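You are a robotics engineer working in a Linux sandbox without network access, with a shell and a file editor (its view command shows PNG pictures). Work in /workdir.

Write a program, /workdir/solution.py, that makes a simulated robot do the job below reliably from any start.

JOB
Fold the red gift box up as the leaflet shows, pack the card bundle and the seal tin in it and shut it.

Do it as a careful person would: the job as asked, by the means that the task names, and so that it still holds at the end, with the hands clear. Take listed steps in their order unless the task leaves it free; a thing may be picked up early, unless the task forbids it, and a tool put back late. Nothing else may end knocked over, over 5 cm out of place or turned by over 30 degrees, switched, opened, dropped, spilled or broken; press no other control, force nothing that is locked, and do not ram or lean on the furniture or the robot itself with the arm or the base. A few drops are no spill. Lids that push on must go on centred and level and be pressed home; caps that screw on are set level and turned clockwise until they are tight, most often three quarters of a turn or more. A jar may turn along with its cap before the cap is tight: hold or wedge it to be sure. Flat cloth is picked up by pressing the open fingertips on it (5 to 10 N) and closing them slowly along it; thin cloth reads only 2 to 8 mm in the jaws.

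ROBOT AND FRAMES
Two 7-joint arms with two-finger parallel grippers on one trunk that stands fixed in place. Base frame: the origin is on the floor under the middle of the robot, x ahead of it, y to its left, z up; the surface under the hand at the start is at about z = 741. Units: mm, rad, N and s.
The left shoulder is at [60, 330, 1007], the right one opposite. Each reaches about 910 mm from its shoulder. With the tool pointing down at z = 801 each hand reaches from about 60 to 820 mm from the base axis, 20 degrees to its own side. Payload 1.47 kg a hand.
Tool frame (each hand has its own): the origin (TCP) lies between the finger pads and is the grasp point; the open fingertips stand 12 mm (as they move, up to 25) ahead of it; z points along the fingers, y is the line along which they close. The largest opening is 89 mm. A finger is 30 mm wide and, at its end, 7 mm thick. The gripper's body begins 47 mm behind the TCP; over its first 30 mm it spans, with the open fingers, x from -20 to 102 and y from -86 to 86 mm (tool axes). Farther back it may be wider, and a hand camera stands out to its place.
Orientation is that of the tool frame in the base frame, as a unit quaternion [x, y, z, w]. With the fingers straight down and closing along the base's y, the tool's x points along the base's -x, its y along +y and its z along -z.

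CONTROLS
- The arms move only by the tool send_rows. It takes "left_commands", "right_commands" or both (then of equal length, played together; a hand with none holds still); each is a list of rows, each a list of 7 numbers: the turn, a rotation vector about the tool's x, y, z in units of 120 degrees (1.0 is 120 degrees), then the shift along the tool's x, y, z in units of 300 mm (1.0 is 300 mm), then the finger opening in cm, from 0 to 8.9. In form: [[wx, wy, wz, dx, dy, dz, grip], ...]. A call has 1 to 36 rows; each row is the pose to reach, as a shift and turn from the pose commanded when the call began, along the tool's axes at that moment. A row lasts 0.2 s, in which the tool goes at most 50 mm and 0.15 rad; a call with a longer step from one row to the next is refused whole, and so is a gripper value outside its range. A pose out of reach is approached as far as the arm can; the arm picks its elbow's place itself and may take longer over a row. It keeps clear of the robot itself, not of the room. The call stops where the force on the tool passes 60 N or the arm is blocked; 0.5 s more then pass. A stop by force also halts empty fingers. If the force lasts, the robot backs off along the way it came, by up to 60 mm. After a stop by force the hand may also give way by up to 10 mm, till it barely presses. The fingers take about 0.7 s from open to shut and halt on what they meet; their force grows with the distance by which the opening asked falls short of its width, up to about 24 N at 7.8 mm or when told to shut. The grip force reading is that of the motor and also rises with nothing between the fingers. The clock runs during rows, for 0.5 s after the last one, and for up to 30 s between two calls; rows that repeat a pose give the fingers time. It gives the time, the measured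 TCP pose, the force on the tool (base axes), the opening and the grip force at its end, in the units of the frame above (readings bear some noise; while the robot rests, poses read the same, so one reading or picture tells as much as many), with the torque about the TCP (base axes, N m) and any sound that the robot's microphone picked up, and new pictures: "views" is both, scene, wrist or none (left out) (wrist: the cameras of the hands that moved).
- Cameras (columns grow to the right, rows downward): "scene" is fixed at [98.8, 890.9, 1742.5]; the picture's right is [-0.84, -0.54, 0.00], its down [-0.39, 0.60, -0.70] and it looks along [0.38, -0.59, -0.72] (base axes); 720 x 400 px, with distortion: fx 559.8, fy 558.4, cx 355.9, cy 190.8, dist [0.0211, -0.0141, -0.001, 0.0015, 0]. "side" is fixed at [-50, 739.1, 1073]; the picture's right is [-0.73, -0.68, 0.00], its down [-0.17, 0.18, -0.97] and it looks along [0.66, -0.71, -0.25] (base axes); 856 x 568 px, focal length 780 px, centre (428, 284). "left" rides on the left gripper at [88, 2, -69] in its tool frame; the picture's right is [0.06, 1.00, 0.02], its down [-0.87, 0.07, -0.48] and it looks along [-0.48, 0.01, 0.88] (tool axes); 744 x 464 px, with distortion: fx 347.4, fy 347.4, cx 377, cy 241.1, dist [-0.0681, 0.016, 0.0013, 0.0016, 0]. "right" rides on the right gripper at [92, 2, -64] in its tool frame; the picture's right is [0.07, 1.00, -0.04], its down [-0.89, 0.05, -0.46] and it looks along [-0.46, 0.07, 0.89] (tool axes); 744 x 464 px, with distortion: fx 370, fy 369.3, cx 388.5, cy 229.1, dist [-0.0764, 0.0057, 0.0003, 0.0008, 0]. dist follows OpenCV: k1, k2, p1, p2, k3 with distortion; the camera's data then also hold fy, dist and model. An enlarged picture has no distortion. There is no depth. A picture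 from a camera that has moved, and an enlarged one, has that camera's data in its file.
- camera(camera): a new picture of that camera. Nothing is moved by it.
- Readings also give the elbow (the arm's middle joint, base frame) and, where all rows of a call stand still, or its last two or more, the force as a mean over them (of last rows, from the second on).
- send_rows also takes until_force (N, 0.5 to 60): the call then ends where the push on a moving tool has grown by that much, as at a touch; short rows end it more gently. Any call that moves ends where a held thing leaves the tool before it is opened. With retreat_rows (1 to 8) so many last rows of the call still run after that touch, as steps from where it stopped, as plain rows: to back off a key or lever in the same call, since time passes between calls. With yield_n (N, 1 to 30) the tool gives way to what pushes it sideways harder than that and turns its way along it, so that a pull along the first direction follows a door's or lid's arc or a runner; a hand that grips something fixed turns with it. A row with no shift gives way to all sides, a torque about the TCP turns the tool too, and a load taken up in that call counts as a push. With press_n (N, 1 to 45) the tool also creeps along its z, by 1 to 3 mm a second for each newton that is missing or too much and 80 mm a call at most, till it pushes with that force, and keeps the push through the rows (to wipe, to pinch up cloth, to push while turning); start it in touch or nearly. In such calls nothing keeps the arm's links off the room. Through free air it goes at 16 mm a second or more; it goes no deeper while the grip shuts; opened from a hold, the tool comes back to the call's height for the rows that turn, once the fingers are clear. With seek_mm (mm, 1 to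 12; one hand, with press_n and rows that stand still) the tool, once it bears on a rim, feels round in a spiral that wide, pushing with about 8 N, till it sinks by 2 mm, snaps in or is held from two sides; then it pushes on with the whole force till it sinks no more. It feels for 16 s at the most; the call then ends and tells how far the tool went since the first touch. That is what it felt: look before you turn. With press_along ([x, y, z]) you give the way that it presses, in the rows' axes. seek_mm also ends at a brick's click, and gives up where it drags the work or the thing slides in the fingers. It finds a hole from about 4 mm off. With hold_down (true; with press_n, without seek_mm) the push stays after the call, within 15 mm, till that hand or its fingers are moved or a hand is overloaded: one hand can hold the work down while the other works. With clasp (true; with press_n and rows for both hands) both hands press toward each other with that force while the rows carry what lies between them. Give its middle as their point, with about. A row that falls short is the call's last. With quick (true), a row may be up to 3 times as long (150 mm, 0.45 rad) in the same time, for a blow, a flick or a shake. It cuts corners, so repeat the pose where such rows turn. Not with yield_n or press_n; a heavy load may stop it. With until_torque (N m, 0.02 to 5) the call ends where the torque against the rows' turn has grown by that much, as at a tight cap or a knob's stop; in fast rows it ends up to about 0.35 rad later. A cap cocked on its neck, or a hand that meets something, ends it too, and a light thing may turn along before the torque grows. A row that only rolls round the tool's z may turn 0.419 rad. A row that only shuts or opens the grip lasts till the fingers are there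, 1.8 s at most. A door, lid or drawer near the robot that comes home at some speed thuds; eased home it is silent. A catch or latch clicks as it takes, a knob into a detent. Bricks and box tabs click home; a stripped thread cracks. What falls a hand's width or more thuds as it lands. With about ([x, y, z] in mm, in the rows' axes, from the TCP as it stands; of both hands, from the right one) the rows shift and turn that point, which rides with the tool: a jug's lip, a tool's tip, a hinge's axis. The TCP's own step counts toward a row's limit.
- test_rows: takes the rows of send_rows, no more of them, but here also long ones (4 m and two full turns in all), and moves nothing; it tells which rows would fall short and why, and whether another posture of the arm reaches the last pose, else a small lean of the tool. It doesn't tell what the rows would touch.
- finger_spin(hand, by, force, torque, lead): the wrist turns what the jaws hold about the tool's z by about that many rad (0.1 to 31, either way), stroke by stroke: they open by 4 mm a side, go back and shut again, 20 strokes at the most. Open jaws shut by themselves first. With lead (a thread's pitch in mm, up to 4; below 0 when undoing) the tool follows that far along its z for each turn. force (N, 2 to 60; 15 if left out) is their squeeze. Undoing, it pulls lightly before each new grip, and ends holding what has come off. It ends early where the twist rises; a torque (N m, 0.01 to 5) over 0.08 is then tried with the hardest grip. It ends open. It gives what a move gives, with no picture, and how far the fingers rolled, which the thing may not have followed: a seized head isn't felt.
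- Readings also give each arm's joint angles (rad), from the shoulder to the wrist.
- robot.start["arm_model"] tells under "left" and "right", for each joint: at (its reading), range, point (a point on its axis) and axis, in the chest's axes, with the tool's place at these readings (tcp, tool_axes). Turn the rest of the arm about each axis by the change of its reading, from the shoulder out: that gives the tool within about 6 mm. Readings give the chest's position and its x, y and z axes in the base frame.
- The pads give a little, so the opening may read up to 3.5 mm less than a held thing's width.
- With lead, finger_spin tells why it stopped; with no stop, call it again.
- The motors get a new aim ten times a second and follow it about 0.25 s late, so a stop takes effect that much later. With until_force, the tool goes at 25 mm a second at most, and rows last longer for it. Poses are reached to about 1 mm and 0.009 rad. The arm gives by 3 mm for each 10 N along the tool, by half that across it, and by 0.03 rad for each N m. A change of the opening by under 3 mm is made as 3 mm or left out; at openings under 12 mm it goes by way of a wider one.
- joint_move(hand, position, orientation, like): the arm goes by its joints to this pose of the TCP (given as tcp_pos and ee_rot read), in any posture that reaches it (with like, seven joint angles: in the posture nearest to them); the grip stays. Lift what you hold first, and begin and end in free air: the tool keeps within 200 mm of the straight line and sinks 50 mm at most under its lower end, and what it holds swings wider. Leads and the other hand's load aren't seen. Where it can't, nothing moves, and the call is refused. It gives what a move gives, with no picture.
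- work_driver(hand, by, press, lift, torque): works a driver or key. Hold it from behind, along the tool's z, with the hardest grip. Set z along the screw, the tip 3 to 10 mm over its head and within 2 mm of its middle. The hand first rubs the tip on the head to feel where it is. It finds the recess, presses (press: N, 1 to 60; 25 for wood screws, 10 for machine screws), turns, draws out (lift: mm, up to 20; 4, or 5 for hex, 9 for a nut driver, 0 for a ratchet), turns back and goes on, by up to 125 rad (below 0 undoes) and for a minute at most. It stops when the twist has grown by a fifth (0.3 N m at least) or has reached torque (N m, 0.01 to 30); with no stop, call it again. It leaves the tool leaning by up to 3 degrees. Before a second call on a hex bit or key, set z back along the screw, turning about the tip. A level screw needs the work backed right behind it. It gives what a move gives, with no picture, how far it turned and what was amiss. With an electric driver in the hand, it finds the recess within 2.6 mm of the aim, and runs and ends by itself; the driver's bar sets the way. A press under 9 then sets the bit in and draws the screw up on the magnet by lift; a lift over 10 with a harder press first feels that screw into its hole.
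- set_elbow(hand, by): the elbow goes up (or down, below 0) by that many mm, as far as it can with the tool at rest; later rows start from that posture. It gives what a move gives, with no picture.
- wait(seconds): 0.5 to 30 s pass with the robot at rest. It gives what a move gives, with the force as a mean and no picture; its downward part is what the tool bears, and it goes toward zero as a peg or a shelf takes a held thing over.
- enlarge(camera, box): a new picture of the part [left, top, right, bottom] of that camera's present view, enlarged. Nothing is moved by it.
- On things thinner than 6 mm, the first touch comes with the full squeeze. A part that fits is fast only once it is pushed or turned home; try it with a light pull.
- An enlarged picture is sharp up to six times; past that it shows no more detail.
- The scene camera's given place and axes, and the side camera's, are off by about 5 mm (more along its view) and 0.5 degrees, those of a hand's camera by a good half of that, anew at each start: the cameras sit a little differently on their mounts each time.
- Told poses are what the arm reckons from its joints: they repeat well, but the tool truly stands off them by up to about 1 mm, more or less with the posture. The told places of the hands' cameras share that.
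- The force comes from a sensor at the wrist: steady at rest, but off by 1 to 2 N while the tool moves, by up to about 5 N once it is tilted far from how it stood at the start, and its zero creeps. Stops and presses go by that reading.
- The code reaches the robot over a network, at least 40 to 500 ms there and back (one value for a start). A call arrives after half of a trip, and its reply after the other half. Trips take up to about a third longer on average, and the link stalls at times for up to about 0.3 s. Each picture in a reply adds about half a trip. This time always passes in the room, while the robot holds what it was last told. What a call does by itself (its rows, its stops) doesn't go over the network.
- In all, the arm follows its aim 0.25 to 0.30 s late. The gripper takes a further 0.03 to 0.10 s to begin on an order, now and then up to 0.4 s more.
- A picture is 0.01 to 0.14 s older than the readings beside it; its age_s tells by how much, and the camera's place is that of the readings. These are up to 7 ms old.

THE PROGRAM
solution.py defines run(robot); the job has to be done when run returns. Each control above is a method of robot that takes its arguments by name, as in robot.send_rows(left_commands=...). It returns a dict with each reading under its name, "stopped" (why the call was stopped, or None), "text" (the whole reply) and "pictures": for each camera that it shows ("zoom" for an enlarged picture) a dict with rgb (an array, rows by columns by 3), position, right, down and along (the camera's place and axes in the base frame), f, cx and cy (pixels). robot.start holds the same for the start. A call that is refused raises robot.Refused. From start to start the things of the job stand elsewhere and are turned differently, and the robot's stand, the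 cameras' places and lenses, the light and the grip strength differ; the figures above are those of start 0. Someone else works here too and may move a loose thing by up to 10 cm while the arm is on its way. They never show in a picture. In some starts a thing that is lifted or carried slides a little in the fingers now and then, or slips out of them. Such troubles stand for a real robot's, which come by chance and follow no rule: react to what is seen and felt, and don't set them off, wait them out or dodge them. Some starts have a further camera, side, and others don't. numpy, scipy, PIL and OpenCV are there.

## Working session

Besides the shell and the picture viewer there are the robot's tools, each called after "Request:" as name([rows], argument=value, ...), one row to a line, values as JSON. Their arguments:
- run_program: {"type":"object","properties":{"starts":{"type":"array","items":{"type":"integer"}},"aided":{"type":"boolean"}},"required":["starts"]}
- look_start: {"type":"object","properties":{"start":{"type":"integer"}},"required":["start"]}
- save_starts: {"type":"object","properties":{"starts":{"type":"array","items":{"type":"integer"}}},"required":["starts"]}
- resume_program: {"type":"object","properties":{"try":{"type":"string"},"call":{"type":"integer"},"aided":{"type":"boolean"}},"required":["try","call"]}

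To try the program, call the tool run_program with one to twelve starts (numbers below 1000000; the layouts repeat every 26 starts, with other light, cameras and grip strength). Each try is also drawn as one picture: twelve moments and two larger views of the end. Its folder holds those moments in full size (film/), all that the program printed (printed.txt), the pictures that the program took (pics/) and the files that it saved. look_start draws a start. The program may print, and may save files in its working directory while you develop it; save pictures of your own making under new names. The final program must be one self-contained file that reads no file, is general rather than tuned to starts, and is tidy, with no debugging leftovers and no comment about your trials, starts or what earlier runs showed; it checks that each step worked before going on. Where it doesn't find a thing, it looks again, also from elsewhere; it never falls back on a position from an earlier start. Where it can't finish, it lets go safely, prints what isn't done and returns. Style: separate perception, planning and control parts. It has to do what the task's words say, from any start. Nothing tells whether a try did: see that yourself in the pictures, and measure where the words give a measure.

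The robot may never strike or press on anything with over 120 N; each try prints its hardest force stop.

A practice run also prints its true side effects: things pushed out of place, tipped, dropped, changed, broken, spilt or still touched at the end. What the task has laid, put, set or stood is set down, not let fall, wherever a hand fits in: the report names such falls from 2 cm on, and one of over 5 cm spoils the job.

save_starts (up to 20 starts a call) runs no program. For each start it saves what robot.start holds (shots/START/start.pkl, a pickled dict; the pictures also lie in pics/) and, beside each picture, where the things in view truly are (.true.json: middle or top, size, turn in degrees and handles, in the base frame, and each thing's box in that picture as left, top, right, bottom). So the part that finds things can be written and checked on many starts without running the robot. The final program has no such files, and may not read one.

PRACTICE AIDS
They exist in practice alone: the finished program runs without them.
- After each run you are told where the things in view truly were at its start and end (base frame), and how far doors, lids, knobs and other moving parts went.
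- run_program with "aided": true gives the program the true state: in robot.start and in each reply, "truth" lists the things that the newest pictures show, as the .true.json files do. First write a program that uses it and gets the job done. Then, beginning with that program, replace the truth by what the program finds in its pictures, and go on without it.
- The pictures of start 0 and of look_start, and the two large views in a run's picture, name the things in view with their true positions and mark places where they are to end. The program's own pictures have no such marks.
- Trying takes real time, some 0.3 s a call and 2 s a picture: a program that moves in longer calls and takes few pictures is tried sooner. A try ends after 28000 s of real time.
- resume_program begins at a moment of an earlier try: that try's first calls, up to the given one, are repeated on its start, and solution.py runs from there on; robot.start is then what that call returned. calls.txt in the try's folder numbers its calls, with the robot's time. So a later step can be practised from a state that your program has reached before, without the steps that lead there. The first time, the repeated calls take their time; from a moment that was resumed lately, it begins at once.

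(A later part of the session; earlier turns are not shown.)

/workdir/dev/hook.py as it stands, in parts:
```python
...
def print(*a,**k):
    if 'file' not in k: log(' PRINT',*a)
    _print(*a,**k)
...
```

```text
truly, parts that move: red gift box left front ear turns from 90 (shut) to 0 (open) degrees: -0 at the start, -25.5 to 154.3 on the way, 89.6 at the end; red gift box right back ear turns from 90 (shut) to 0 (open) degrees: 0 at the start, -22.1 to 159.2 on the way, 89.4 at the end; red gift box right side turns from 90 (shut) to 0 (open) degrees: -0 at the start, -0 to 143.9 on the way, 89.7 at the end; red gift box right lid wing turns from 90 (shut) to 0 (open) degrees: 0 at the start, 0 to 150.9 on the way, 87.7 at the end; red gift box left side turns from 90 (shut) to 0 (open) degrees: -0 at the start, -0 to 145.1 on the way, 89.7 at the end; red gift box wall top turns from 90 (shut) to 0 (open) degrees: -0 at the start, -0.1 to 98 on the way, 93.9 at the end; red gift box inner wall turns from 90 (shut) to 0 (open) degrees: 0 at the start, -0.2 to 109 on the way, 85.2 at the end; red gift box front wall turns from 90 (shut) to 0 (open) degrees: -0 at the start, -0 to 92.4 on the way, 89.4 at the end
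Making room: the card bundle is not between the fingers
The box is folded, packed and shut.

start 524: the program ran to its end; ended at 656 s after 296 calls; force stops 0; side effects: none; picture: runs/087_start524/film.png
truly, at the start (base frame, mm): red gift box middle [460.0, -79.0, 738.0], turned -94.0 degrees; card bundle middle [427.0, 248.0, 745.0], turned -49.0 degrees; red gift box inside top [462.0, -79.0, 740.0], turned -94.0 degrees; seal tin middle [384.0, -285.0, 745.0], turned -55.0 degrees; red gift box left side middle [467.0, 33.0, 738.0], turned to -0.0 degrees (shut 90.0, open 0.0); red gift box left front ear middle [373.0, 39.0, 738.0], turned to -0.0 degrees (shut 90.0, open 0.0); red gift box left back ear middle [557.0, 27.0, 738.0], turned to 0.0 degrees (shut 90.0, open 0.0); red gift box right front ear middle [358.0, -185.0, 738.0], turned to -0.0 degrees (shut 90.0, open 0.0); red gift box right side middle [453.0, -192.0, 738.0], turned to -0.0 degrees (shut 90.0, open 0.0); red gift box front wall middle [370.0, -73.0, 738.0], turned to -0.0 degrees (shut 90.0, open 0.0); red gift box right back ear middle [542.0, -197.0, 738.0], turned to 0.0 degrees (shut 90.0, open 0.0); red gift box wall top middle [342.0, -72.0, 738.0], turned to -0.0 degrees (shut 90.0, open 0.0); red gift box left lid wing middle [645.0, 10.0, 738.0], turned to 0.0 degrees (shut 90.0, open 0.0); red gift box inner wall middle [316.0, -70.0, 738.0], turned to 0.0 degrees (shut 90.0, open 0.0); red gift box back wall middle [550.0, -85.0, 738.0], turned to -0.0 degrees (shut 90.0, open 0.0); red gift box right lid wing middle [631.0, -192.0, 738.0], turned to 0.0 degrees (shut 90.0, open 0.0)
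truly, at the end (base frame, mm): red gift box middle [433.0, -1.0, 738.0], turned -90.0 degrees; card bundle middle [437.0, 40.0, 748.0], turned 0.0 degrees; red gift box inside top [435.0, -1.0, 740.0], turned -90.0 degrees; seal tin middle [438.0, -37.0, 748.0], turned -125.0 degrees; red gift box left back ear middle [497.0, 61.0, 762.0], turned to 89.4 degrees (shut 90.0, open 0.0); red gift box right back ear middle [497.0, -63.0, 762.0], turned to 89.4 degrees (shut 90.0, open 0.0); red gift box back wall middle [501.0, -1.0, 762.0], turned to 87.4 degrees (shut 90.0, open 0.0); red gift box lid middle [440.0, -1.0, 785.0], turned to 93.1 degrees (shut 90.0, open 0.0); red gift box left lid wing middle [438.0, 83.0, 768.0], turned to 89.5 degrees (shut 90.0, open 0.0); red gift box right lid wing middle [438.0, -85.0, 768.0], turned to 89.3 degrees (shut 90.0, open 0.0); red gift box left side middle [433.0, 87.0, 762.0], turned to 89.8 degrees (shut 90.0, open 0.0); red gift box right side middle [433.0, -90.0, 762.0], turned to 89.8 degrees (shut 90.0, open 0.0); red gift box wall top middle [370.0, -1.0, 786.0], turned to 93.4 degrees (shut 90.0, open 0.0); red gift box left front ear middle [370.0, 56.0, 762.0], turned to 89.6 degrees (shut 90.0, open 0.0); red gift box lid flap middle [378.0, -1.0, 765.0], turned to 86.5 degrees (shut 90.0, open 0.0); red gift box right front ear middle [370.0, -58.0, 762.0], turned to 89.6 degrees (shut 90.0, open 0.0)
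truly, parts that move: red gift box left side turns from 90 (shut) to 0 (open) degrees: -0 at the start, -0 to 145.3 on the way, 89.8 at the end; red gift box left front ear turns from 90 (shut) to 0 (open) degrees: -0 at the start, -26 to 156.3 on the way, 89.6 at the end; red gift box left back ear turns from 90 (shut) to 0 (open) degrees: 0 at the start, -26 to 160.6 on the way, 89.4 at the end; red gift box right front ear turns from 90 (shut) to 0 (open) degrees: -0 at the start, -25.6 to 154.7 on the way, 89.6 at the end; red gift box right side turns from 90 (shut) to 0 (open) degrees: -0 at the start, -0 to 145.2 on the way, 89.8 at the end; red gift box front wall turns from 90 (shut) to 0 (open) degrees: -0 at the start, -0 to 91.9 on the way, 89.4 at the end; red gift box right back ear turns from 90 (shut) to 0 (open) degrees: 0 at the start, -25.6 to 157.3 on the way, 89.4 at the end; red gift box wall top turns from 90 (shut) to 0 (open) degrees: -0 at the start, -0 to 94.6 on the way, 93.4 at the end
The box is folded, packed and shut.

start 527: the program ran to its end; ended at 796 s after 314 calls; force stops 0; side effects: none; picture: runs/087_start527/film.png
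truly, at the start (base frame, mm): red gift box middle [516.0, -67.0, 747.0], turned -110.0 degrees; card bundle middle [530.0, 267.0, 755.0], turned -38.0 degrees; red gift box inside top [518.0, -68.0, 749.0], turned -110.0 degrees; seal tin middle [475.0, -246.0, 755.0], turned -116.0 degrees; red gift box left front ear middle [467.0, 67.0, 747.0], turned to -0.0 degrees (shut 90.0, open 0.0); red gift box left side middle [553.0, 35.0, 747.0], turned to -0.0 degrees (shut 90.0, open 0.0); red gift box wall top middle [404.0, -26.0, 747.0], turned to -0.0 degrees (shut 90.0, open 0.0); red gift box inner wall middle [378.0, -16.0, 747.0], turned to -0.0 degrees (shut 90.0, open 0.0); red gift box front wall middle [431.0, -36.0, 747.0], turned to -0.0 degrees (shut 90.0, open 0.0); red gift box left back ear middle [638.0, 4.0, 747.0], turned to 0.0 degrees (shut 90.0, open 0.0); red gift box right front ear middle [392.0, -137.0, 747.0], turned to -0.0 degrees (shut 90.0, open 0.0); red gift box right side middle [478.0, -169.0, 747.0], turned to -0.0 degrees (shut 90.0, open 0.0); red gift box back wall middle [601.0, -98.0, 747.0], turned to -0.0 degrees (shut 90.0, open 0.0); red gift box right back ear middle [563.0, -200.0, 747.0], turned to 0.0 degrees (shut 90.0, open 0.0); stamp cleaner bottle middle [711.0, 351.0, 858.0], turned -76.0 degrees; red gift box left lid wing middle [717.0, -37.0, 747.0], turned to 0.0 degrees (shut 90.0, open 0.0)
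truly, at the end (base frame, mm): red gift box middle [432.0, 0.0, 747.0], turned -90.0 degrees; card bundle middle [435.0, 36.0, 758.0], turned 0.0 degrees; red gift box inside top [434.0, 0.0, 749.0], turned -90.0 degrees; seal tin middle [436.0, -34.0, 758.0], turned 169.0 degrees; red gift box left back ear middle [494.0, 56.0, 773.0], turned to 89.4 degrees (shut 90.0, open 0.0); red gift box right back ear middle [494.0, -55.0, 773.0], turned to 89.4 degrees (shut 90.0, open 0.0); red gift box back wall middle [498.0, 0.0, 773.0], turned to 87.5 degrees (shut 90.0, open 0.0); red gift box lid middle [439.0, 0.0, 797.0], turned to 92.8 degrees (shut 90.0, open 0.0); red gift box left lid wing middle [436.0, 79.0, 778.0], turned to 91.2 degrees (shut 90.0, open 0.0); red gift box right lid wing middle [436.0, -78.0, 778.0], turned to 91.3 degrees (shut 90.0, open 0.0); red gift box left side middle [432.0, 84.0, 773.0], turned to 89.8 degrees (shut 90.0, open 0.0); red gift box right side middle [432.0, -83.0, 773.0], turned to 89.7 degrees (shut 90.0, open 0.0); red gift box wall top middle [370.0, 0.0, 797.0], turned to 92.8 degrees (shut 90.0, open 0.0); red gift box left front ear middle [370.0, 54.0, 773.0], turned to 89.6 degrees (shut 90.0, open 0.0); red gift box lid flap middle [378.0, 0.0, 776.0], turned to 86.8 degrees (shut 90.0, open 0.0); red gift box right front ear middle [370.0, -53.0, 773.0], turned to 89.6 degrees (shut 90.0, open 0.0)
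truly, parts that move: red gift box left front ear turns from 90 (shut) to 0 (open) degrees: -0 at the start, -25.9 to 159.2 on the way, 89.6 at the end; red gift box left side turns from 90 (shut) to 0 (open) degrees: -0 at the start, -0 to 145.4 on the way, 89.8 at the end; red gift box wall top turns from 90 (shut) to 0 (open) degrees: -0 at the start, -0 to 94.4 on the way, 92.8 at the end; red gift box inner wall turns from 90 (shut) to 0 (open) degrees: -0 at the start, -0 to 121.6 on the way, 86.3 at the end; red gift box front wall turns from 90 (shut) to 0 (open) degrees: -0 at the start, -0 to 91.5 on the way, 89.4 at the end; red gift box left back ear turns from 90 (shut) to 0 (open) degrees: 0 at the start, -25.8 to 160.1 on the way, 89.4 at the end; red gift box right front ear turns from 90 (shut) to 0 (open) degrees: -0 at the start, -25.4 to 152.8 on the way, 89.6 at the end; red gift box right side turns from 90 (shut) to 0 (open) degrees: -0 at the start, -0 to 145.2 on the way, 89.7 at the end
Packing the seal tin: the seal tin slipped from the fingers
The box is folded, packed and shut.

start 530: the program ran to its end; ended at 686 s after 298 calls; force stops 0; side effects: none; picture: runs/087_start530/film.png
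truly, at the start (base frame, mm): red gift box middle [508.0, -7.0, 733.0], turned -108.0 degrees; card bundle middle [453.0, 230.0, 740.0], turned 31.0 degrees; red gift box inside top [510.0, -8.0, 734.0], turned -108.0 degrees; seal tin middle [542.0, -244.0, 740.0], turned -104.0 degrees; red gift box right side middle [477.0, -102.0, 733.0], turned to -0.0 degrees (shut 90.0, open 0.0); red gift box right back ear middle [561.0, -130.0, 733.0], turned to 0.0 degrees (shut 90.0, open 0.0); red gift box right front ear middle [392.0, -74.0, 733.0], turned to -0.0 degrees (shut 90.0, open 0.0); red gift box left front ear middle [455.0, 115.0, 733.0], turned to -0.0 degrees (shut 90.0, open 0.0); red gift box right lid wing middle [647.0, -147.0, 733.0], turned to 0.0 degrees (shut 90.0, open 0.0); red gift box left side middle [539.0, 87.0, 733.0], turned to -0.0 degrees (shut 90.0, open 0.0); red gift box back wall middle [593.0, -35.0, 733.0], turned to -0.0 degrees (shut 90.0, open 0.0); red gift box inner wall middle [372.0, 38.0, 733.0], turned to 0.0 degrees (shut 90.0, open 0.0); red gift box wall top middle [397.0, 29.0, 733.0], turned to -0.0 degrees (shut 90.0, open 0.0); red gift box front wall middle [423.0, 21.0, 733.0], turned to -0.0 degrees (shut 90.0, open 0.0); red gift box lid middle [672.0, -62.0, 733.0], turned to -0.0 degrees (shut 90.0, open 0.0); red gift box left back ear middle [623.0, 59.0, 733.0], turned to 0.0 degrees (shut 90.0, open 0.0)
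truly, at the end (base frame, mm): red gift box middle [434.0, -1.0, 733.0], turned -90.0 degrees; card bundle middle [441.0, 28.0, 743.0], turned -1.0 degrees; red gift box inside top [436.0, -1.0, 734.0], turned -90.0 degrees; seal tin middle [438.0, -35.0, 743.0], turned -179.0 degrees; red gift box right back ear middle [495.0, -50.0, 757.0], turned to 89.4 degrees (shut 90.0, open 0.0); red gift box left back ear middle [496.0, 48.0, 757.0], turned to 89.4 degrees (shut 90.0, open 0.0); red gift box back wall middle [500.0, -1.0, 757.0], turned to 87.4 degrees (shut 90.0, open 0.0); red gift box lid middle [441.0, -1.0, 780.0], turned to 93.3 degrees (shut 90.0, open 0.0); red gift box right lid wing middle [438.0, -72.0, 762.0], turned to 90.4 degrees (shut 90.0, open 0.0); red gift box left lid wing middle [439.0, 71.0, 762.0], turned to 89.1 degrees (shut 90.0, open 0.0); red gift box right side middle [433.0, -77.0, 757.0], turned to 89.4 degrees (shut 90.0, open 0.0); red gift box left side middle [434.0, 75.0, 757.0], turned to 89.4 degrees (shut 90.0, open 0.0); red gift box wall top middle [372.0, 0.0, 781.0], turned to 90.8 degrees (shut 90.0, open 0.0); red gift box right front ear middle [372.0, -49.0, 757.0], turned to 89.5 degrees (shut 90.0, open 0.0); red gift box lid flap middle [380.0, 0.0, 760.0], turned to 86.4 degrees (shut 90.0, open 0.0); red gift box left front ear middle [372.0, 48.0, 757.0], turned to 89.5 degrees (shut 90.0, open 0.0)
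truly, parts that move: red gift box right side turns from 90 (shut) to 0 (open) degrees: -0 at the start, -0 to 145.1 on the way, 89.4 at the end; red gift box right back ear turns from 90 (shut) to 0 (open) degrees: 0 at the start, -25.2 to 157.2 on the way, 89.4 at the end; red gift box right front ear turns from 90 (shut) to 0 (open) degrees: -0 at the start, -25.2 to 156.3 on the way, 89.5 at the end; red gift box left front ear turns from 90 (shut) to 0 (open) degrees: -0 at the start, -25.6 to 154.7 on the way, 89.5 at the end; red gift box right lid wing turns from 90 (shut) to 0 (open) degrees: 0 at the start, 0 to 155.3 on the way, 90.4 at the end; red gift box left side turns from 90 (shut) to 0 (open) degrees: -0 at the start, -0 to 145.2 on the way, 89.4 at the end; red gift box back wall turns from 90 (shut) to 0 (open) degrees: -0 at the start, -0.7 to 90.6 on the way, 87.4 at the end; red gift box inner wall turns from 90 (shut) to 0 (open) degrees: 0 at the start, 0 to 119.8 on the way, 88.3 at the end
The box is folded, packed and shut.

start 531: the program ran to its end; ended at 675 s after 294 calls; force stops 0; side effects: none; picture: runs/087_start531/film.png
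truly, at the start (base frame, mm): red gift box middle [431.0, -42.0, 735.0], turned -79.0 degrees; card bundle middle [421.0, 241.0, 741.0], turned -126.0 degrees; red gift box inside top [433.0, -42.0, 736.0], turned -79.0 degrees; seal tin middle [400.0, -225.0, 741.0], turned -58.0 degrees; red gift box right side middle [451.0, -143.0, 735.0], turned to 0.0 degrees (shut 90.0, open 0.0); red gift box right front ear middle [361.0, -161.0, 735.0], turned to -0.0 degrees (shut 90.0, open 0.0); red gift box right back ear middle [537.0, -126.0, 735.0], turned to 0.0 degrees (shut 90.0, open 0.0); stamp cleaner bottle middle [416.0, 426.0, 845.0], turned -29.0 degrees; red gift box left side middle [411.0, 59.0, 735.0], turned to 0.0 degrees (shut 90.0, open 0.0); red gift box left back ear middle [497.0, 76.0, 735.0], turned to 0.0 degrees (shut 90.0, open 0.0); red gift box front wall middle [345.0, -59.0, 735.0], turned to -0.0 degrees (shut 90.0, open 0.0); red gift box wall top middle [320.0, -64.0, 735.0], turned to -0.0 degrees (shut 90.0, open 0.0); red gift box back wall middle [518.0, -25.0, 735.0], turned to -0.0 degrees (shut 90.0, open 0.0); red gift box right lid wing middle [619.0, -99.0, 735.0], turned to 0.0 degrees (shut 90.0, open 0.0); red gift box inner wall middle [296.0, -69.0, 735.0], turned to 0.0 degrees (shut 90.0, open 0.0); red gift box left front ear middle [321.0, 41.0, 735.0], turned to -0.0 degrees (shut 90.0, open 0.0)
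truly, at the end (base frame, mm): red gift box middle [434.0, -3.0, 735.0], turned -90.0 degrees; card bundle middle [439.0, 32.0, 744.0], turned 180.0 degrees; red gift box inside top [436.0, -3.0, 736.0], turned -90.0 degrees; seal tin middle [439.0, -37.0, 744.0], turned -133.0 degrees; red gift box right back ear middle [497.0, -59.0, 756.0], turned to 89.3 degrees (shut 90.0, open 0.0); red gift box left back ear middle [497.0, 54.0, 756.0], turned to 89.3 degrees (shut 90.0, open 0.0); red gift box back wall middle [501.0, -3.0, 757.0], turned to 87.1 degrees (shut 90.0, open 0.0); red gift box lid middle [441.0, -3.0, 777.0], turned to 93.8 degrees (shut 90.0, open 0.0); red gift box right lid wing middle [439.0, -79.0, 761.0], turned to 89.4 degrees (shut 90.0, open 0.0); red gift box left lid wing middle [439.0, 74.0, 761.0], turned to 89.5 degrees (shut 90.0, open 0.0); red gift box right side middle [434.0, -84.0, 757.0], turned to 89.8 degrees (shut 90.0, open 0.0); red gift box left side middle [434.0, 79.0, 757.0], turned to 89.8 degrees (shut 90.0, open 0.0); leaflet middle [844.0, -32.0, 866.0], turned -83.0 degrees; red gift box wall top middle [371.0, -2.0, 778.0], turned to 94.7 degrees (shut 90.0, open 0.0); red gift box right front ear middle [371.0, -55.0, 757.0], turned to 89.6 degrees (shut 90.0, open 0.0); red gift box left front ear middle [371.0, 50.0, 757.0], turned to 89.6 degrees (shut 90.0, open 0.0)
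truly, parts that move: red gift box right side turns from 90 (shut) to 0 (open) degrees: 0 at the start, 0 to 144.5 on the way, 89.8 at the end; red gift box right front ear turns from 90 (shut) to 0 (open) degrees: -0 at the start, -24 to 155 on the way, 89.6 at the end; red gift box right back ear turns from 90 (shut) to 0 (open) degrees: 0 at the start, -24 to 158 on the way, 89.3 at the end; red gift box left side turns from 90 (shut) to 0 (open) degrees: 0 at the start, 0 to 144.2 on the way, 89.8 at the end; red gift box left back ear turns from 90 (shut) to 0 (open) degrees: 0 at the start, -23.3 to 159.3 on the way, 89.3 at the end; red gift box front wall turns from 90 (shut) to 0 (open) degrees: -0 at the start, -0 to 92.4 on the way, 89.4 at the end; red gift box wall top turns from 90 (shut) to 0 (open) degrees: -0 at the start, -0 to 97.6 on the way, 94.7 at the end; red gift box back wall turns from 90 (shut) to 0 (open) degrees: -0 at the start, -0.5 to 90.6 on the way, 87.1 at the end
The box is folded, packed and shut.

start 533: the program ran to its end; ended at 727 s after 308 calls; force stops 0; side effects: none; picture: runs/087_start533/film.png
truly, at the start (base frame, mm): red gift box middle [406.0, 21.0, 736.0], turned -102.0 degrees; card bundle middle [368.0, 206.0, 743.0], turned -15.0 degrees; red gift box inside top [408.0, 21.0, 738.0], turned -102.0 degrees; seal tin middle [400.0, -282.0, 743.0], turned -112.0 degrees; red gift box left side middle [428.0, 130.0, 736.0], turned to -0.0 degrees (shut 90.0, open 0.0); red gift box left back ear middle [520.0, 111.0, 736.0], turned to 0.0 degrees (shut 90.0, open 0.0); red gift box left front ear middle [335.0, 149.0, 736.0], turned to -0.0 degrees (shut 90.0, open 0.0); red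 gift box right back ear middle [475.0, -106.0, 736.0], turned to 0.0 degrees (shut 90.0, open 0.0); red gift box right side middle [384.0, -87.0, 736.0], turned to -0.0 degrees (shut 90.0, open 0.0); red gift box front wall middle [313.0, 40.0, 736.0], turned to -0.0 degrees (shut 90.0, open 0.0); red gift box back wall middle [498.0, 2.0, 736.0], turned to -0.0 degrees (shut 90.0, open 0.0); red gift box wall top middle [285.0, 46.0, 736.0], turned to -0.0 degrees (shut 90.0, open 0.0); red gift box right lid wing middle [568.0, -114.0, 736.0], turned to 0.0 degrees (shut 90.0, open 0.0); red gift box left lid wing middle [608.0, 82.0, 736.0], turned to 0.0 degrees (shut 90.0, open 0.0); red gift box inner wall middle [257.0, 52.0, 736.0], turned to -0.0 degrees (shut 90.0, open 0.0); red gift box right front ear middle [290.0, -68.0, 736.0], turned to -0.0 degrees (shut 90.0, open 0.0)
truly, at the end (base frame, mm): red gift box middle [434.0, -7.0, 736.0], turned -91.0 degrees; card bundle middle [438.0, 31.0, 746.0], turned -1.0 degrees; red gift box inside top [436.0, -7.0, 738.0], turned -91.0 degrees; red gift box right back ear middle [499.0, -64.0, 761.0], turned to 89.7 degrees (shut 90.0, open 0.0); red gift box left back ear middle [500.0, 48.0, 761.0], turned to 89.7 degrees (shut 90.0, open 0.0); red gift box back wall middle [504.0, -8.0, 762.0], turned to 87.6 degrees (shut 90.0, open 0.0); red gift box lid middle [441.0, -7.0, 787.0], turned to 92.8 degrees (shut 90.0, open 0.0); red gift box right lid wing middle [438.0, -87.0, 768.0], turned to 90.8 degrees (shut 90.0, open 0.0); red gift box left lid wing middle [439.0, 73.0, 768.0], turned to 90.2 degrees (shut 90.0, open 0.0); red gift box right side middle [433.0, -92.0, 762.0], turned to 91.0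 degrees (shut 90.0, open 0.0); red gift box left side middle [435.0, 77.0, 762.0], turned to 91.3 degrees (shut 90.0, open 0.0); red gift box wall top middle [369.0, -6.0, 787.0], turned to 94.4 degrees (shut 90.0, open 0.0); red gift box lid flap middle [377.0, -7.0, 766.0], turned to 86.9 degrees (shut 90.0, open 0.0); red gift box right front ear middle [368.0, -61.0, 761.0], turned to 89.6 degrees (shut 90.0, open 0.0); red gift box left front ear middle [370.0, 48.0, 761.0], turned to 89.6 degrees (shut 90.0, open 0.0); leaflet middle [852.0, -152.0, 867.0], turned -82.0 degrees
truly, parts that move: red gift box left side turns from 90 (shut) to 0 (open) degrees: -0 at the start, -0 to 146.5 on the way, 91.3 at the end; red gift box left back ear turns from 90 (shut) to 0 (open) degrees: 0 at the start, -27.9 to 159.9 on the way, 89.7 at the end; red gift box left front ear turns from 90 (shut) to 0 (open) degrees: -0 at the start, -27.9 to 161.3 on the way, 89.6 at the end; red gift box right back ear turns from 90 (shut) to 0 (open) degrees: 0 at the start, -27.9 to 162.4 on the way, 89.7 at the end; red gift box right side turns from 90 (shut) to 0 (open) degrees: -0 at the start, -0 to 146.6 on the way, 91 at the end; red gift box front wall turns from 90 (shut) to 0 (open) degrees: -0 at the start, -0 to 90.6 on the way, 89.5 at the end; red gift box back wall turns from 90 (shut) to 0 (open) degrees: -0 at the start, -1 to 90.5 on the way, 87.6 at the end; red gift box wall top turns from 90 (shut) to 0 (open) degrees: -0 at the start, -0 to 97.7 on the way, 94.4 at the end
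The back wall: the box slipped from the fingers
The box is folded, packed and shut.

start 534: the program ran to its end; ended at 702 s after 294 calls; force stops 0; side effects: none; picture: runs/087_start534/film.png
truly, at the start (base frame, mm): red gift box middle [560.0, -3.0, 747.0], turned -108.0 degrees; card bundle middle [610.0, 241.0, 754.0], turned 165.0 degrees; red gift box inside top [561.0, -3.0, 748.0], turned -108.0 degrees; seal tin middle [547.0, -254.0, 754.0], turned -93.0 degrees; red gift box left front ear middle [508.0, 136.0, 747.0], turned to -0.0 degrees (shut 90.0, open 0.0); red gift box left side middle [596.0, 107.0, 747.0], turned to -0.0 degrees (shut 90.0, open 0.0); red gift box inner wall middle [419.0, 44.0, 747.0], turned to -0.0 degrees (shut 90.0, open 0.0); red gift box wall top middle [446.0, 35.0, 747.0], turned to -0.0 degrees (shut 90.0, open 0.0); red gift box front wall middle [474.0, 26.0, 747.0], turned to -0.0 degrees (shut 90.0, open 0.0); stamp cleaner bottle middle [538.0, 480.0, 858.0], turned -6.0 degrees; red gift box right front ear middle [435.0, -83.0, 747.0], turned to -0.0 degrees (shut 90.0, open 0.0); red gift box right side middle [523.0, -112.0, 747.0], turned to -0.0 degrees (shut 90.0, open 0.0); red gift box left back ear middle [681.0, 79.0, 747.0], turned to 0.0 degrees (shut 90.0, open 0.0); red gift box right back ear middle [608.0, -140.0, 747.0], turned to 0.0 degrees (shut 90.0, open 0.0); red gift box back wall middle [645.0, -31.0, 747.0], turned to -0.0 degrees (shut 90.0, open 0.0); red gift box right lid wing middle [696.0, -158.0, 747.0], turned to 0.0 degrees (shut 90.0, open 0.0)
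truly, at the end (base frame, mm): red gift box middle [449.0, 1.0, 747.0], turned -90.0 degrees; card bundle middle [455.0, 43.0, 757.0], turned 180.0 degrees; red gift box inside top [451.0, 1.0, 748.0], turned -90.0 degrees; seal tin middle [453.0, -33.0, 757.0], turned -169.0 degrees; red gift box right back ear middle [510.0, -60.0, 772.0], turned to 90.0 degrees (shut 90.0, open 0.0); red gift box left back ear middle [511.0, 62.0, 773.0], turned to 90.0 degrees (shut 90.0, open 0.0); red gift box back wall middle [515.0, 1.0, 773.0], turned to 87.6 degrees (shut 90.0, open 0.0); red gift box lid middle [456.0, 1.0, 798.0], turned to 92.8 degrees (shut 90.0, open 0.0); red gift box right lid wing middle [453.0, -84.0, 779.0], turned to 90.9 degrees (shut 90.0, open 0.0); red gift box left lid wing middle [454.0, 86.0, 779.0], turned to 90.0 degrees (shut 90.0, open 0.0); red gift box right side middle [449.0, -89.0, 773.0], turned to 90.5 degrees (shut 90.0, open 0.0); red gift box left side middle [450.0, 91.0, 773.0], turned to 90.0 degrees (shut 90.0, open 0.0); red gift box wall top middle [388.0, 1.0, 798.0], turned to 94.7 degrees (shut 90.0, open 0.0); red gift box right front ear middle [388.0, -57.0, 772.0], turned to 89.6 degrees (shut 90.0, open 0.0); red gift box lid flap middle [396.0, 1.0, 776.0], turned to 86.9 degrees (shut 90.0, open 0.0); red gift box left front ear middle [388.0, 59.0, 773.0], turned to 89.6 degrees (shut 90.0, open 0.0)
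truly, parts that move: red gift box left front ear turns from 90 (shut) to 0 (open) degrees: -0 at the start, -24.4 to 155.2 on the way, 89.6 at the end; red gift box left side turns from 90 (shut) to 0 (open) degrees: -0 at the start, -0 to 144.9 on the way, 90 at the end; red gift box inner wall turns from 90 (shut) to 0 (open) degrees: -0 at the start, -0 to 108.9 on the way, 84.5 at the end; red gift box wall top turns from 90 (shut) to 0 (open) degrees: -0 at the start, -0 to 98.1 on the way, 94.7 at the end; red gift box front wall turns from 90 (shut) to 0 (open) degrees: -0 at the start, -0 to 90.6 on the way, 89.5 at the end; red gift box right front ear turns from 90 (shut) to 0 (open) degrees: -0 at the start, -26.7 to 157.4 on the way, 89.6 at the end; red gift box right side turns from 90 (shut) to 0 (open) degrees: -0 at the start, -0 to 145.7 on the way, 90.5 at the end; red gift box left back ear turns from 90 (shut) to 0 (open) degrees: 0 at the start, -24.4 to 159.6 on the way, 90 at the end
The box is folded, packed and shut.

start 542: the program ran to its end; ended at 753 s after 313 calls; force stops 0; side effects: none; picture: runs/087_start542/film.png
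truly, at the start (base frame, mm): red gift box middle [546.0, 18.0, 751.0], turned -93.0 degrees; card bundle middle [504.0, 251.0, 758.0], turned 132.0 degrees; red gift box inside top [548.0, 18.0, 753.0], turned -93.0 degrees; seal tin middle [531.0, -247.0, 759.0], turned -87.0 degrees; red gift box left front ear middle [457.0, 135.0, 751.0], turned to -0.0 degrees (shut 90.0, open 0.0); red gift box right front ear middle [446.0, -89.0, 751.0], turned to -0.0 degrees (shut 90.0, open 0.0); red gift box left side middle [552.0, 130.0, 751.0], turned to 0.0 degrees (shut 90.0, open 0.0); red gift box right side middle [541.0, -94.0, 751.0], turned to 0.0 degrees (shut 90.0, open 0.0); red gift box inner wall middle [405.0, 25.0, 751.0], turned to -0.0 degrees (shut 90.0, open 0.0); red gift box wall top middle [431.0, 24.0, 751.0], turned to -0.0 degrees (shut 90.0, open 0.0); red gift box front wall middle [457.0, 23.0, 751.0], turned to -0.0 degrees (shut 90.0, open 0.0); red gift box left back ear middle [641.0, 126.0, 751.0], turned to 0.0 degrees (shut 90.0, open 0.0); red gift box right back ear middle [630.0, -98.0, 751.0], turned to 0.0 degrees (shut 90.0, open 0.0); stamp cleaner bottle middle [529.0, -476.0, 862.0], turned 110.0 degrees; red gift box back wall middle [636.0, 14.0, 751.0], turned to -0.0 degrees (shut 90.0, open 0.0); red gift box right lid wing middle [718.0, -91.0, 751.0], turned to 0.0 degrees (shut 90.0, open 0.0)
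truly, at the end (base frame, mm): red gift box middle [461.0, -1.0, 751.0], turned -90.0 degrees; card bundle middle [464.0, 41.0, 761.0], turned 180.0 degrees; red gift box inside top [462.0, -1.0, 753.0], turned -90.0 degrees; seal tin middle [466.0, -36.0, 762.0], turned -163.0 degrees; red gift box right back ear middle [524.0, -65.0, 774.0], turned to 89.4 degrees (shut 90.0, open 0.0); red gift box left back ear middle [525.0, 62.0, 774.0], turned to 89.4 degrees (shut 90.0, open 0.0); red gift box back wall middle [528.0, -1.0, 774.0], turned to 87.2 degrees (shut 90.0, open 0.0); red gift box lid middle [468.0, -1.0, 796.0], turned to 93.4 degrees (shut 90.0, open 0.0); red gift box left lid wing middle [466.0, 84.0, 779.0], turned to 90.0 degrees (shut 90.0, open 0.0); red gift box right lid wing middle [465.0, -86.0, 779.0], turned to 88.6 degrees (shut 90.0, open 0.0); red gift box left side middle [461.0, 89.0, 774.0], turned to 89.7 degrees (shut 90.0, open 0.0); red gift box right side middle [460.0, -90.0, 774.0], turned to 89.7 degrees (shut 90.0, open 0.0); red gift box wall top middle [397.0, 0.0, 797.0], turned to 93.9 degrees (shut 90.0, open 0.0); red gift box left front ear middle [398.0, 57.0, 774.0], turned to 89.6 degrees (shut 90.0, open 0.0); red gift box right front ear middle [397.0, -58.0, 774.0], turned to 89.6 degrees (shut 90.0, open 0.0); red gift box lid flap middle [405.0, 0.0, 777.0], turned to 86.1 degrees (shut 90.0, open 0.0)
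truly, parts that move: red gift box left front ear turns from 90 (shut) to 0 (open) degrees: -0 at the start, -21.2 to 153.4 on the way, 89.6 at the end; red gift box right front ear turns from 90 (shut) to 0 (open) degrees: -0 at the start, -23.7 to 155.6 on the way, 89.6 at the end; red gift box left side turns from 90 (shut) to 0 (open) degrees: 0 at the start, 0 to 143.5 on the way, 89.7 at the end; red gift box right side turns from 90 (shut) to 0 (open) degrees: 0 at the start, 0 to 144.4 on the way, 89.7 at the end; red gift box inner wall turns from 90 (shut) to 0 (open) degrees: -0 at the start, -0.1 to 108.8 on the way, 85.2 at the end; red gift box wall top turns from 90 (shut) to 0 (open) degrees: -0 at the start, -0 to 93.9 on the way, 93.9 at the end; red gift box front wall turns from 90 (shut) to 0 (open) degrees: -0 at the start, -0 to 92.7 on the way, 89.4 at the end; red gift box left back ear turns from 90 (shut) to 0 (open) degrees: 0 at the start, -21.2 to 158.5 on the way, 89.4 at the end
Shutting the lid: the lid is caught
The box is folded, packed and shut.
```

View /workdir/runs/087_start533/film.png

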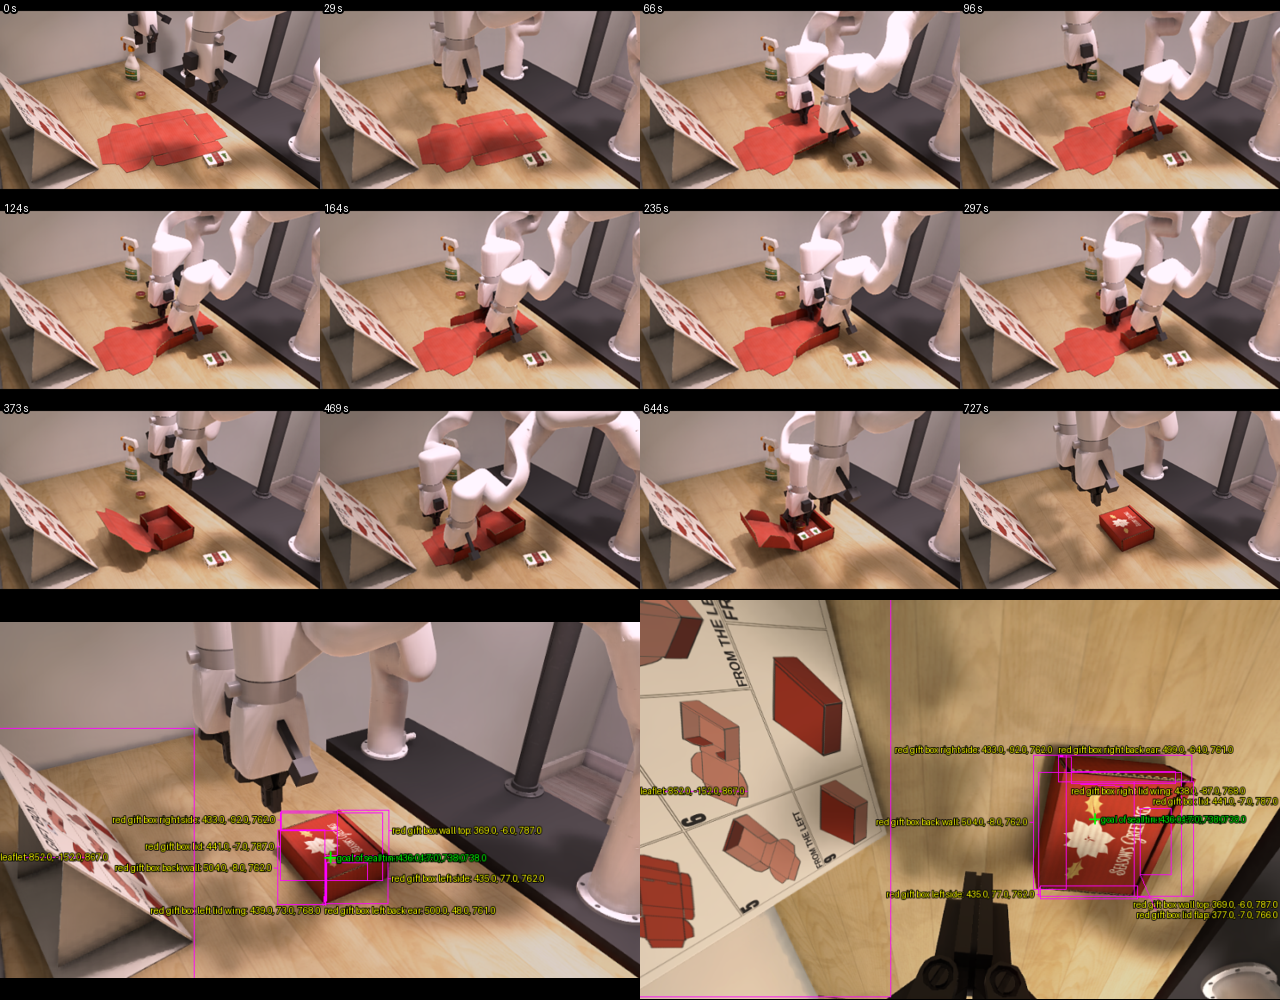

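```bash
cd /workdir && ls runs/087_start533/film runs/087_start533/pics | grep png | tail -14 | tr '\n' ' '; echo; sed -n '272,313p' runs/087_start542/calls.txt | tr '\n' ';'; python - <<'E'
import glob,cv2,numpy as np
ims=[]
def add(f,t):
    im=cv2.resize(cv2.imread(f),(372,232)); cv2.putText(im,t,(4,16),0,.55,(255,0,0),2); ims.append(im)
for d in sorted(glob.glob('runs/087_start*')):
    fs=sorted(glob.glob(d+'/pics/*_left.png'))
    add(fs[-3],d[-3:]+' packed'); add(fs[-1],d[-3:]+' end')
cv2.imwrite('/tmp/m.png',np.vstack([np.hstack(ims[i:i+4]) for i in range(0,20,4)]))
E
```

```text
302_left.png 307_right.png 312_left.png 314_left.png 315_right.png 318_right.png 320_right.png 325_left.png 330_right.png 332_left.png 333_right.png 336_left.png 355_left.png 356_right.png 
272 630.5 s send_rows;273 630.8 s camera;274 633.6 s send_rows;275 636.2 s send_rows;276 637.6 s send_rows;277 638.7 s send_rows;278 646.8 s send_rows;279 654.7 s send_rows;280 658.0 s send_rows;281 660.3 s send_rows;282 660.7 s camera;283 661.0 s camera;284 664.2 s send_rows;285 666.9 s joint_move;286 669.0 s send_rows;287 670.8 s send_rows;288 674.7 s send_rows;289 675.1 s camera;290 679.7 s send_rows;291 683.7 s send_rows;292 683.9 s camera;293 692.1 s send_rows;294 697.1 s send_rows;295 697.3 s camera;296 699.9 s send_rows;297 702.4 s send_rows;298 710.7 s send_rows;299 712.0 s send_rows;300 715.0 s send_rows;301 719.8 s send_rows;302 721.5 s send_rows;303 725.1 s send_rows;304 727.3 s send_rows;305 728.9 s send_rows;306 731.5 s send_rows;307 736.2 s wait;308 738.2 s send_rows;309 746.2 s send_rows;310 749.6 s send_rows;311 752.2 s send_rows;312 752.4 s camera;313 752.8 s camera;
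```

View /tmp/m.png

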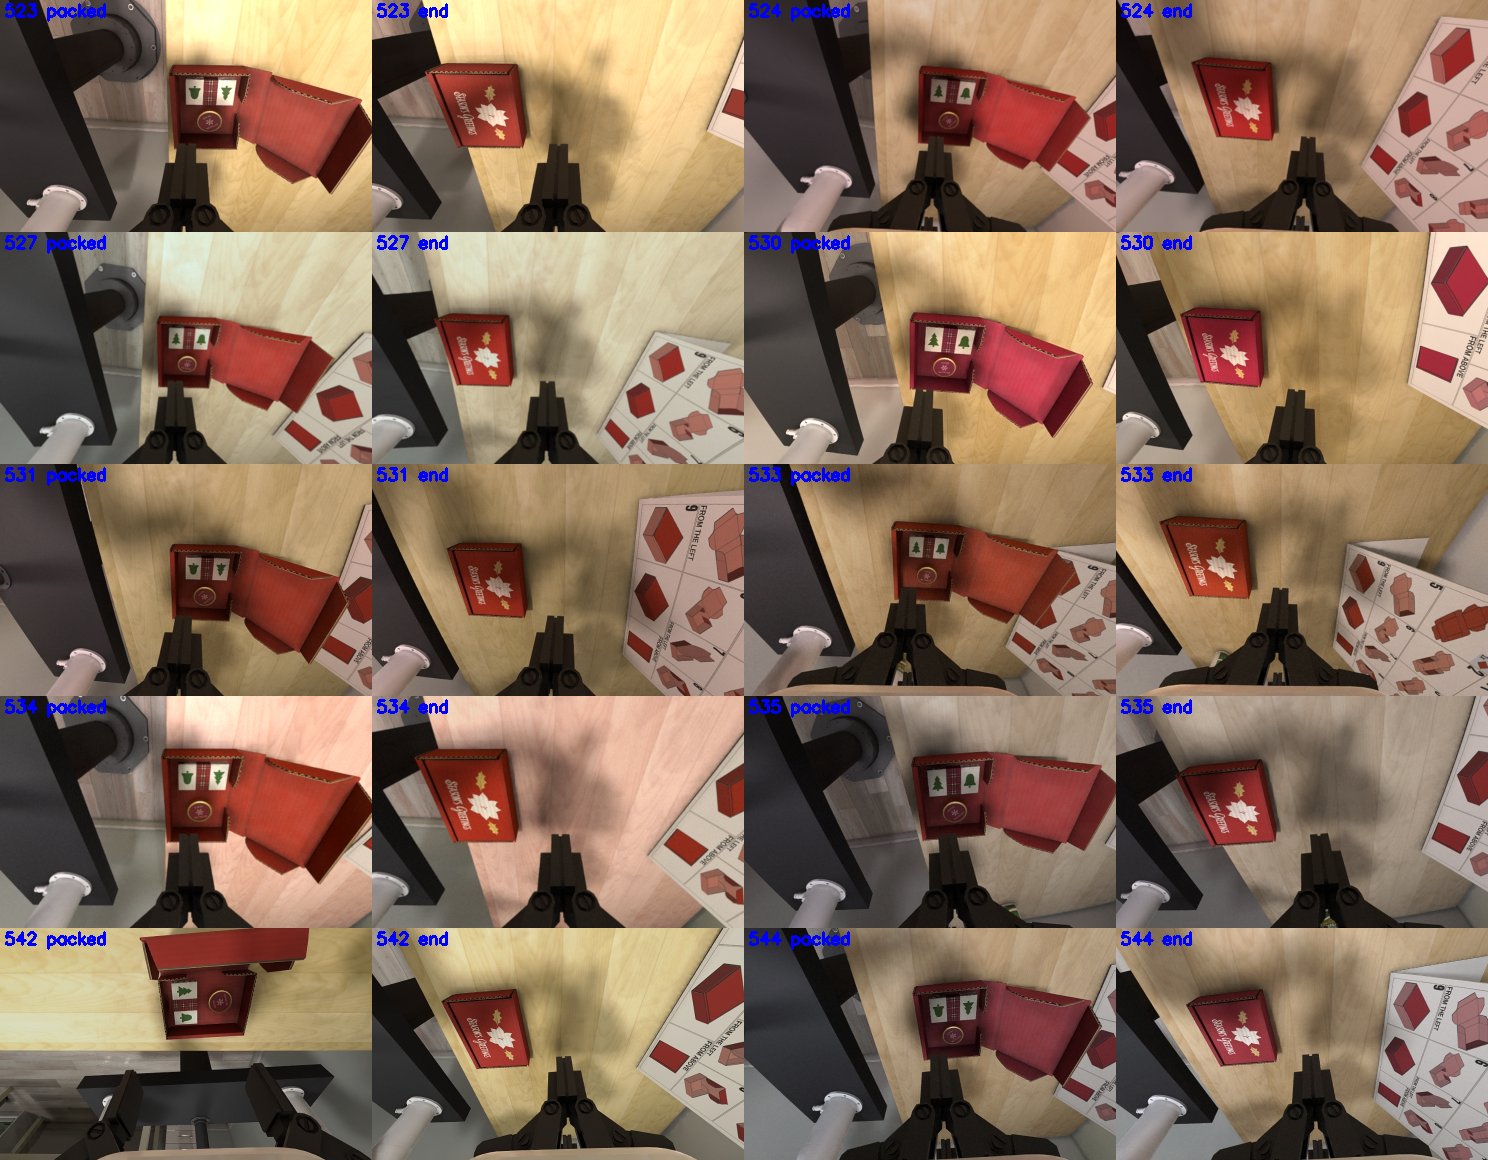

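```bash
cd /workdir && cmp solution.py dev/solution_087.py && cat > solution.py <<'E'
def run(robot):
    import numpy as np
    s=robot.start
    for k in s:
        if k.startswith(('left_','right_')): print(k,s[k])
    print(s.get('stopped'))
    r=robot.camera(camera='scene'); cam=r['pictures']['scene']
    for t in r.get('truth',[]):
        if t['name']=='red gift box': print({k:t.get(k) for k in('name','centre','yaw','tilt')})
    d=np.array([470,0,820])-cam['position']; z=d@cam['along']; u=cam['cx']+cam['f']*(d@cam['right'])/z; v=cam['cy']+cam['f']*(d@cam['down'])/z; w=cam['f']*170/z
    robot.enlarge(camera='scene',box=[int(u-1.5*w),max(0,int(v-w)),int(u+1.5*w),int(v+w)])
    robot.camera(camera='left'); robot.camera(camera='right')
E
```

```text
(no output)
```

Request:
resume_program(try="087_start542", call=277, aided=true)

```text
start 542: the program ran to its end; ended at 640 s after 4 calls; force stops 0; side effects: gift box front is still touched; gift box roll is still touched; picture: runs/088_start542/film.png
truly, at the start (base frame, mm): red gift box middle [546.0, 18.0, 751.0], turned -93.0 degrees; card bundle middle [504.0, 251.0, 758.0], turned 132.0 degrees; red gift box inside top [548.0, 18.0, 753.0], turned -93.0 degrees; seal tin middle [531.0, -247.0, 759.0], turned -87.0 degrees; red gift box left front ear middle [457.0, 135.0, 751.0], turned to -0.0 degrees (shut 90.0, open 0.0); red gift box right front ear middle [446.0, -89.0, 751.0], turned to -0.0 degrees (shut 90.0, open 0.0); red gift box left side middle [552.0, 130.0, 751.0], turned to 0.0 degrees (shut 90.0, open 0.0); red gift box right side middle [541.0, -94.0, 751.0], turned to 0.0 degrees (shut 90.0, open 0.0); red gift box inner wall middle [405.0, 25.0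, 751.0], turned to -0.0 degrees (shut 90.0, open 0.0); red gift box wall top middle [431.0, 24.0, 751.0], turned to -0.0 degrees (shut 90.0, open 0.0); red gift box front wall middle [457.0, 23.0, 751.0], turned to -0.0 degrees (shut 90.0, open 0.0); red gift box left back ear middle [641.0, 126.0, 751.0], turned to 0.0 degrees (shut 90.0, open 0.0); red gift box right back ear middle [630.0, -98.0, 751.0], turned to 0.0 degrees (shut 90.0, open 0.0); stamp cleaner bottle middle [529.0, -476.0, 862.0], turned 110.0 degrees; red gift box back wall middle [636.0, 14.0, 751.0], turned to -0.0 degrees (shut 90.0, open 0.0); red gift box right lid wing middle [718.0, -91.0, 751.0], turned to 0.0 degrees (shut 90.0, open 0.0)
truly, at the end (base frame, mm): red gift box middle [463.0, -1.0, 751.0], turned -90.0 degrees; card bundle middle [466.0, 41.0, 761.0], turned 180.0 degrees; red gift box inside top [465.0, -1.0, 753.0], turned -90.0 degrees; seal tin middle [468.0, -36.0, 762.0], turned -162.0 degrees; red gift box wall top middle [399.0, 0.0, 797.0], turned to 93.9 degrees (shut 90.0, open 0.0); red gift box lid flap middle [636.0, -1.0, 895.0], turned to 55.1 degrees (shut 90.0, open 0.0); red gift box front wall middle [396.0, 0.0, 774.0], turned to 89.4 degrees (shut 90.0, open 0.0); red gift box inner wall middle [403.0, 0.0, 774.0], turned to 85.2 degrees (shut 90.0, open 0.0); red gift box left front ear middle [400.0, 57.0, 774.0], turned to 89.6 degrees (shut 90.0, open 0.0); red gift box right front ear middle [399.0, -58.0, 774.0], turned to 89.6 degrees (shut 90.0, open 0.0); red gift box lid middle [602.0, -1.0, 830.0], turned to 7.3 degrees (shut 90.0, open 0.0); red gift box left lid wing middle [591.0, 84.0, 843.0], turned to 90.8 degrees (shut 90.0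, open 0.0); red gift box right lid wing middle [591.0, -86.0, 843.0], turned to 89.2 degrees (shut 90.0, open 0.0); red gift box left side middle [463.0, 89.0, 774.0], turned to 89.7 degrees (shut 90.0, open 0.0); red gift box right side middle [463.0, -90.0, 774.0], turned to 89.7 degrees (shut 90.0, open 0.0); red gift box left back ear middle [526.0, 63.0, 774.0], turned to 90.1 degrees (shut 90.0, open 0.0)
truly, parts that move: red gift box left front ear turns from 90 (shut) to 0 (open) degrees: -0 at the start, -21.2 to 153.4 on the way, 89.6 at the end; red gift box right front ear turns from 90 (shut) to 0 (open) degrees: -0 at the start, -23.7 to 155.6 on the way, 89.6 at the end; red gift box left side turns from 90 (shut) to 0 (open) degrees: 0 at the start, 0 to 143.5 on the way, 89.7 at the end; red gift box right side turns from 90 (shut) to 0 (open) degrees: 0 at the start, 0 to 144.4 on the way, 89.7 at the end; red gift box inner wall turns from 90 (shut) to 0 (open) degrees: -0 at the start, -0.1 to 108.8 on the way, 85.2 at the end; red gift box wall top turns from 90 (shut) to 0 (open) degrees: -0 at the start, -0 to 93.9 on the way, 93.9 at the end; red gift box front wall turns from 90 (shut) to 0 (open) degrees: -0 at the start, -0 to 92.7 on the way, 89.4 at the end; red gift box left back ear turns from 90 (shut) to 0 (open) degrees: 0 at the start, -21.2 to 158.5 on the way, 90.1 at the end
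left_tcp_pos [660.5, 2.1, 892.5]
left_ee_rot [0.705, 0.708, -0.025, 0.024]
left_contact_force [-0.5, 0.2, 0.6]
left_moment [-0.04, -0.05, 0.0]
left_width 0.0
left_gripper_force 19.4
left_joint angles [3.063, -1.332, -1.578, 0.981, -1.325, 1.642, 2.494]
left_elbow [347.9, 300.0, 1076.1]
right_tcp_pos [383.0, 0.0, 808.6]
right_ee_rot [0.001, 0.953, -0.003, 0.301]
right_contact_force [-0.3, -0.3, 11.4]
right_moment [-0.08, -0.17, -0.02]
right_width 77.6
right_gripper_force 3.8
right_joint angles [0.609, 0.169, 0.293, 2.442, -1.363, 0.527, -1.03]
right_elbow [132.0, -261.1, 1287.1]
None
{'name': 'red gift box', 'centre': [463.0, -1.0, 751.0], 'yaw': -90.0, 'tilt': 0}
```

```bash
cd /workdir && cp solution.py dev/peek.py && cp dev/solution_087.py solution.py && sed -n '266,280p' runs/087_start542/calls.txt | tr '\n' ';'; python - <<'E'
import glob,cv2,numpy as np
fs=sorted(glob.glob('runs/088*/pics/*.png'))[-4:]; print(fs)
ims=[cv2.resize(cv2.imread(f),(640,400)) for f in fs]
cv2.imwrite('/tmp/m.png',np.vstack([np.hstack(ims[:2]),np.hstack(ims[2:])]))
E
```

```text
266 613.6 s send_rows;267 613.9 s camera;268 618.1 s send_rows;269 618.3 s camera;270 618.7 s camera;271 627.1 s send_rows;272 630.5 s send_rows;273 630.8 s camera;274 633.6 s send_rows;275 636.2 s send_rows;276 637.6 s send_rows;277 638.7 s send_rows;278 646.8 s send_rows;279 654.7 s send_rows;280 658.0 s send_rows;['runs/088_start542/pics/325_scene.png', 'runs/088_start542/pics/326_zoom.png', 'runs/088_start542/pics/327_left.png', 'runs/088_start542/pics/328_right.png']
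```

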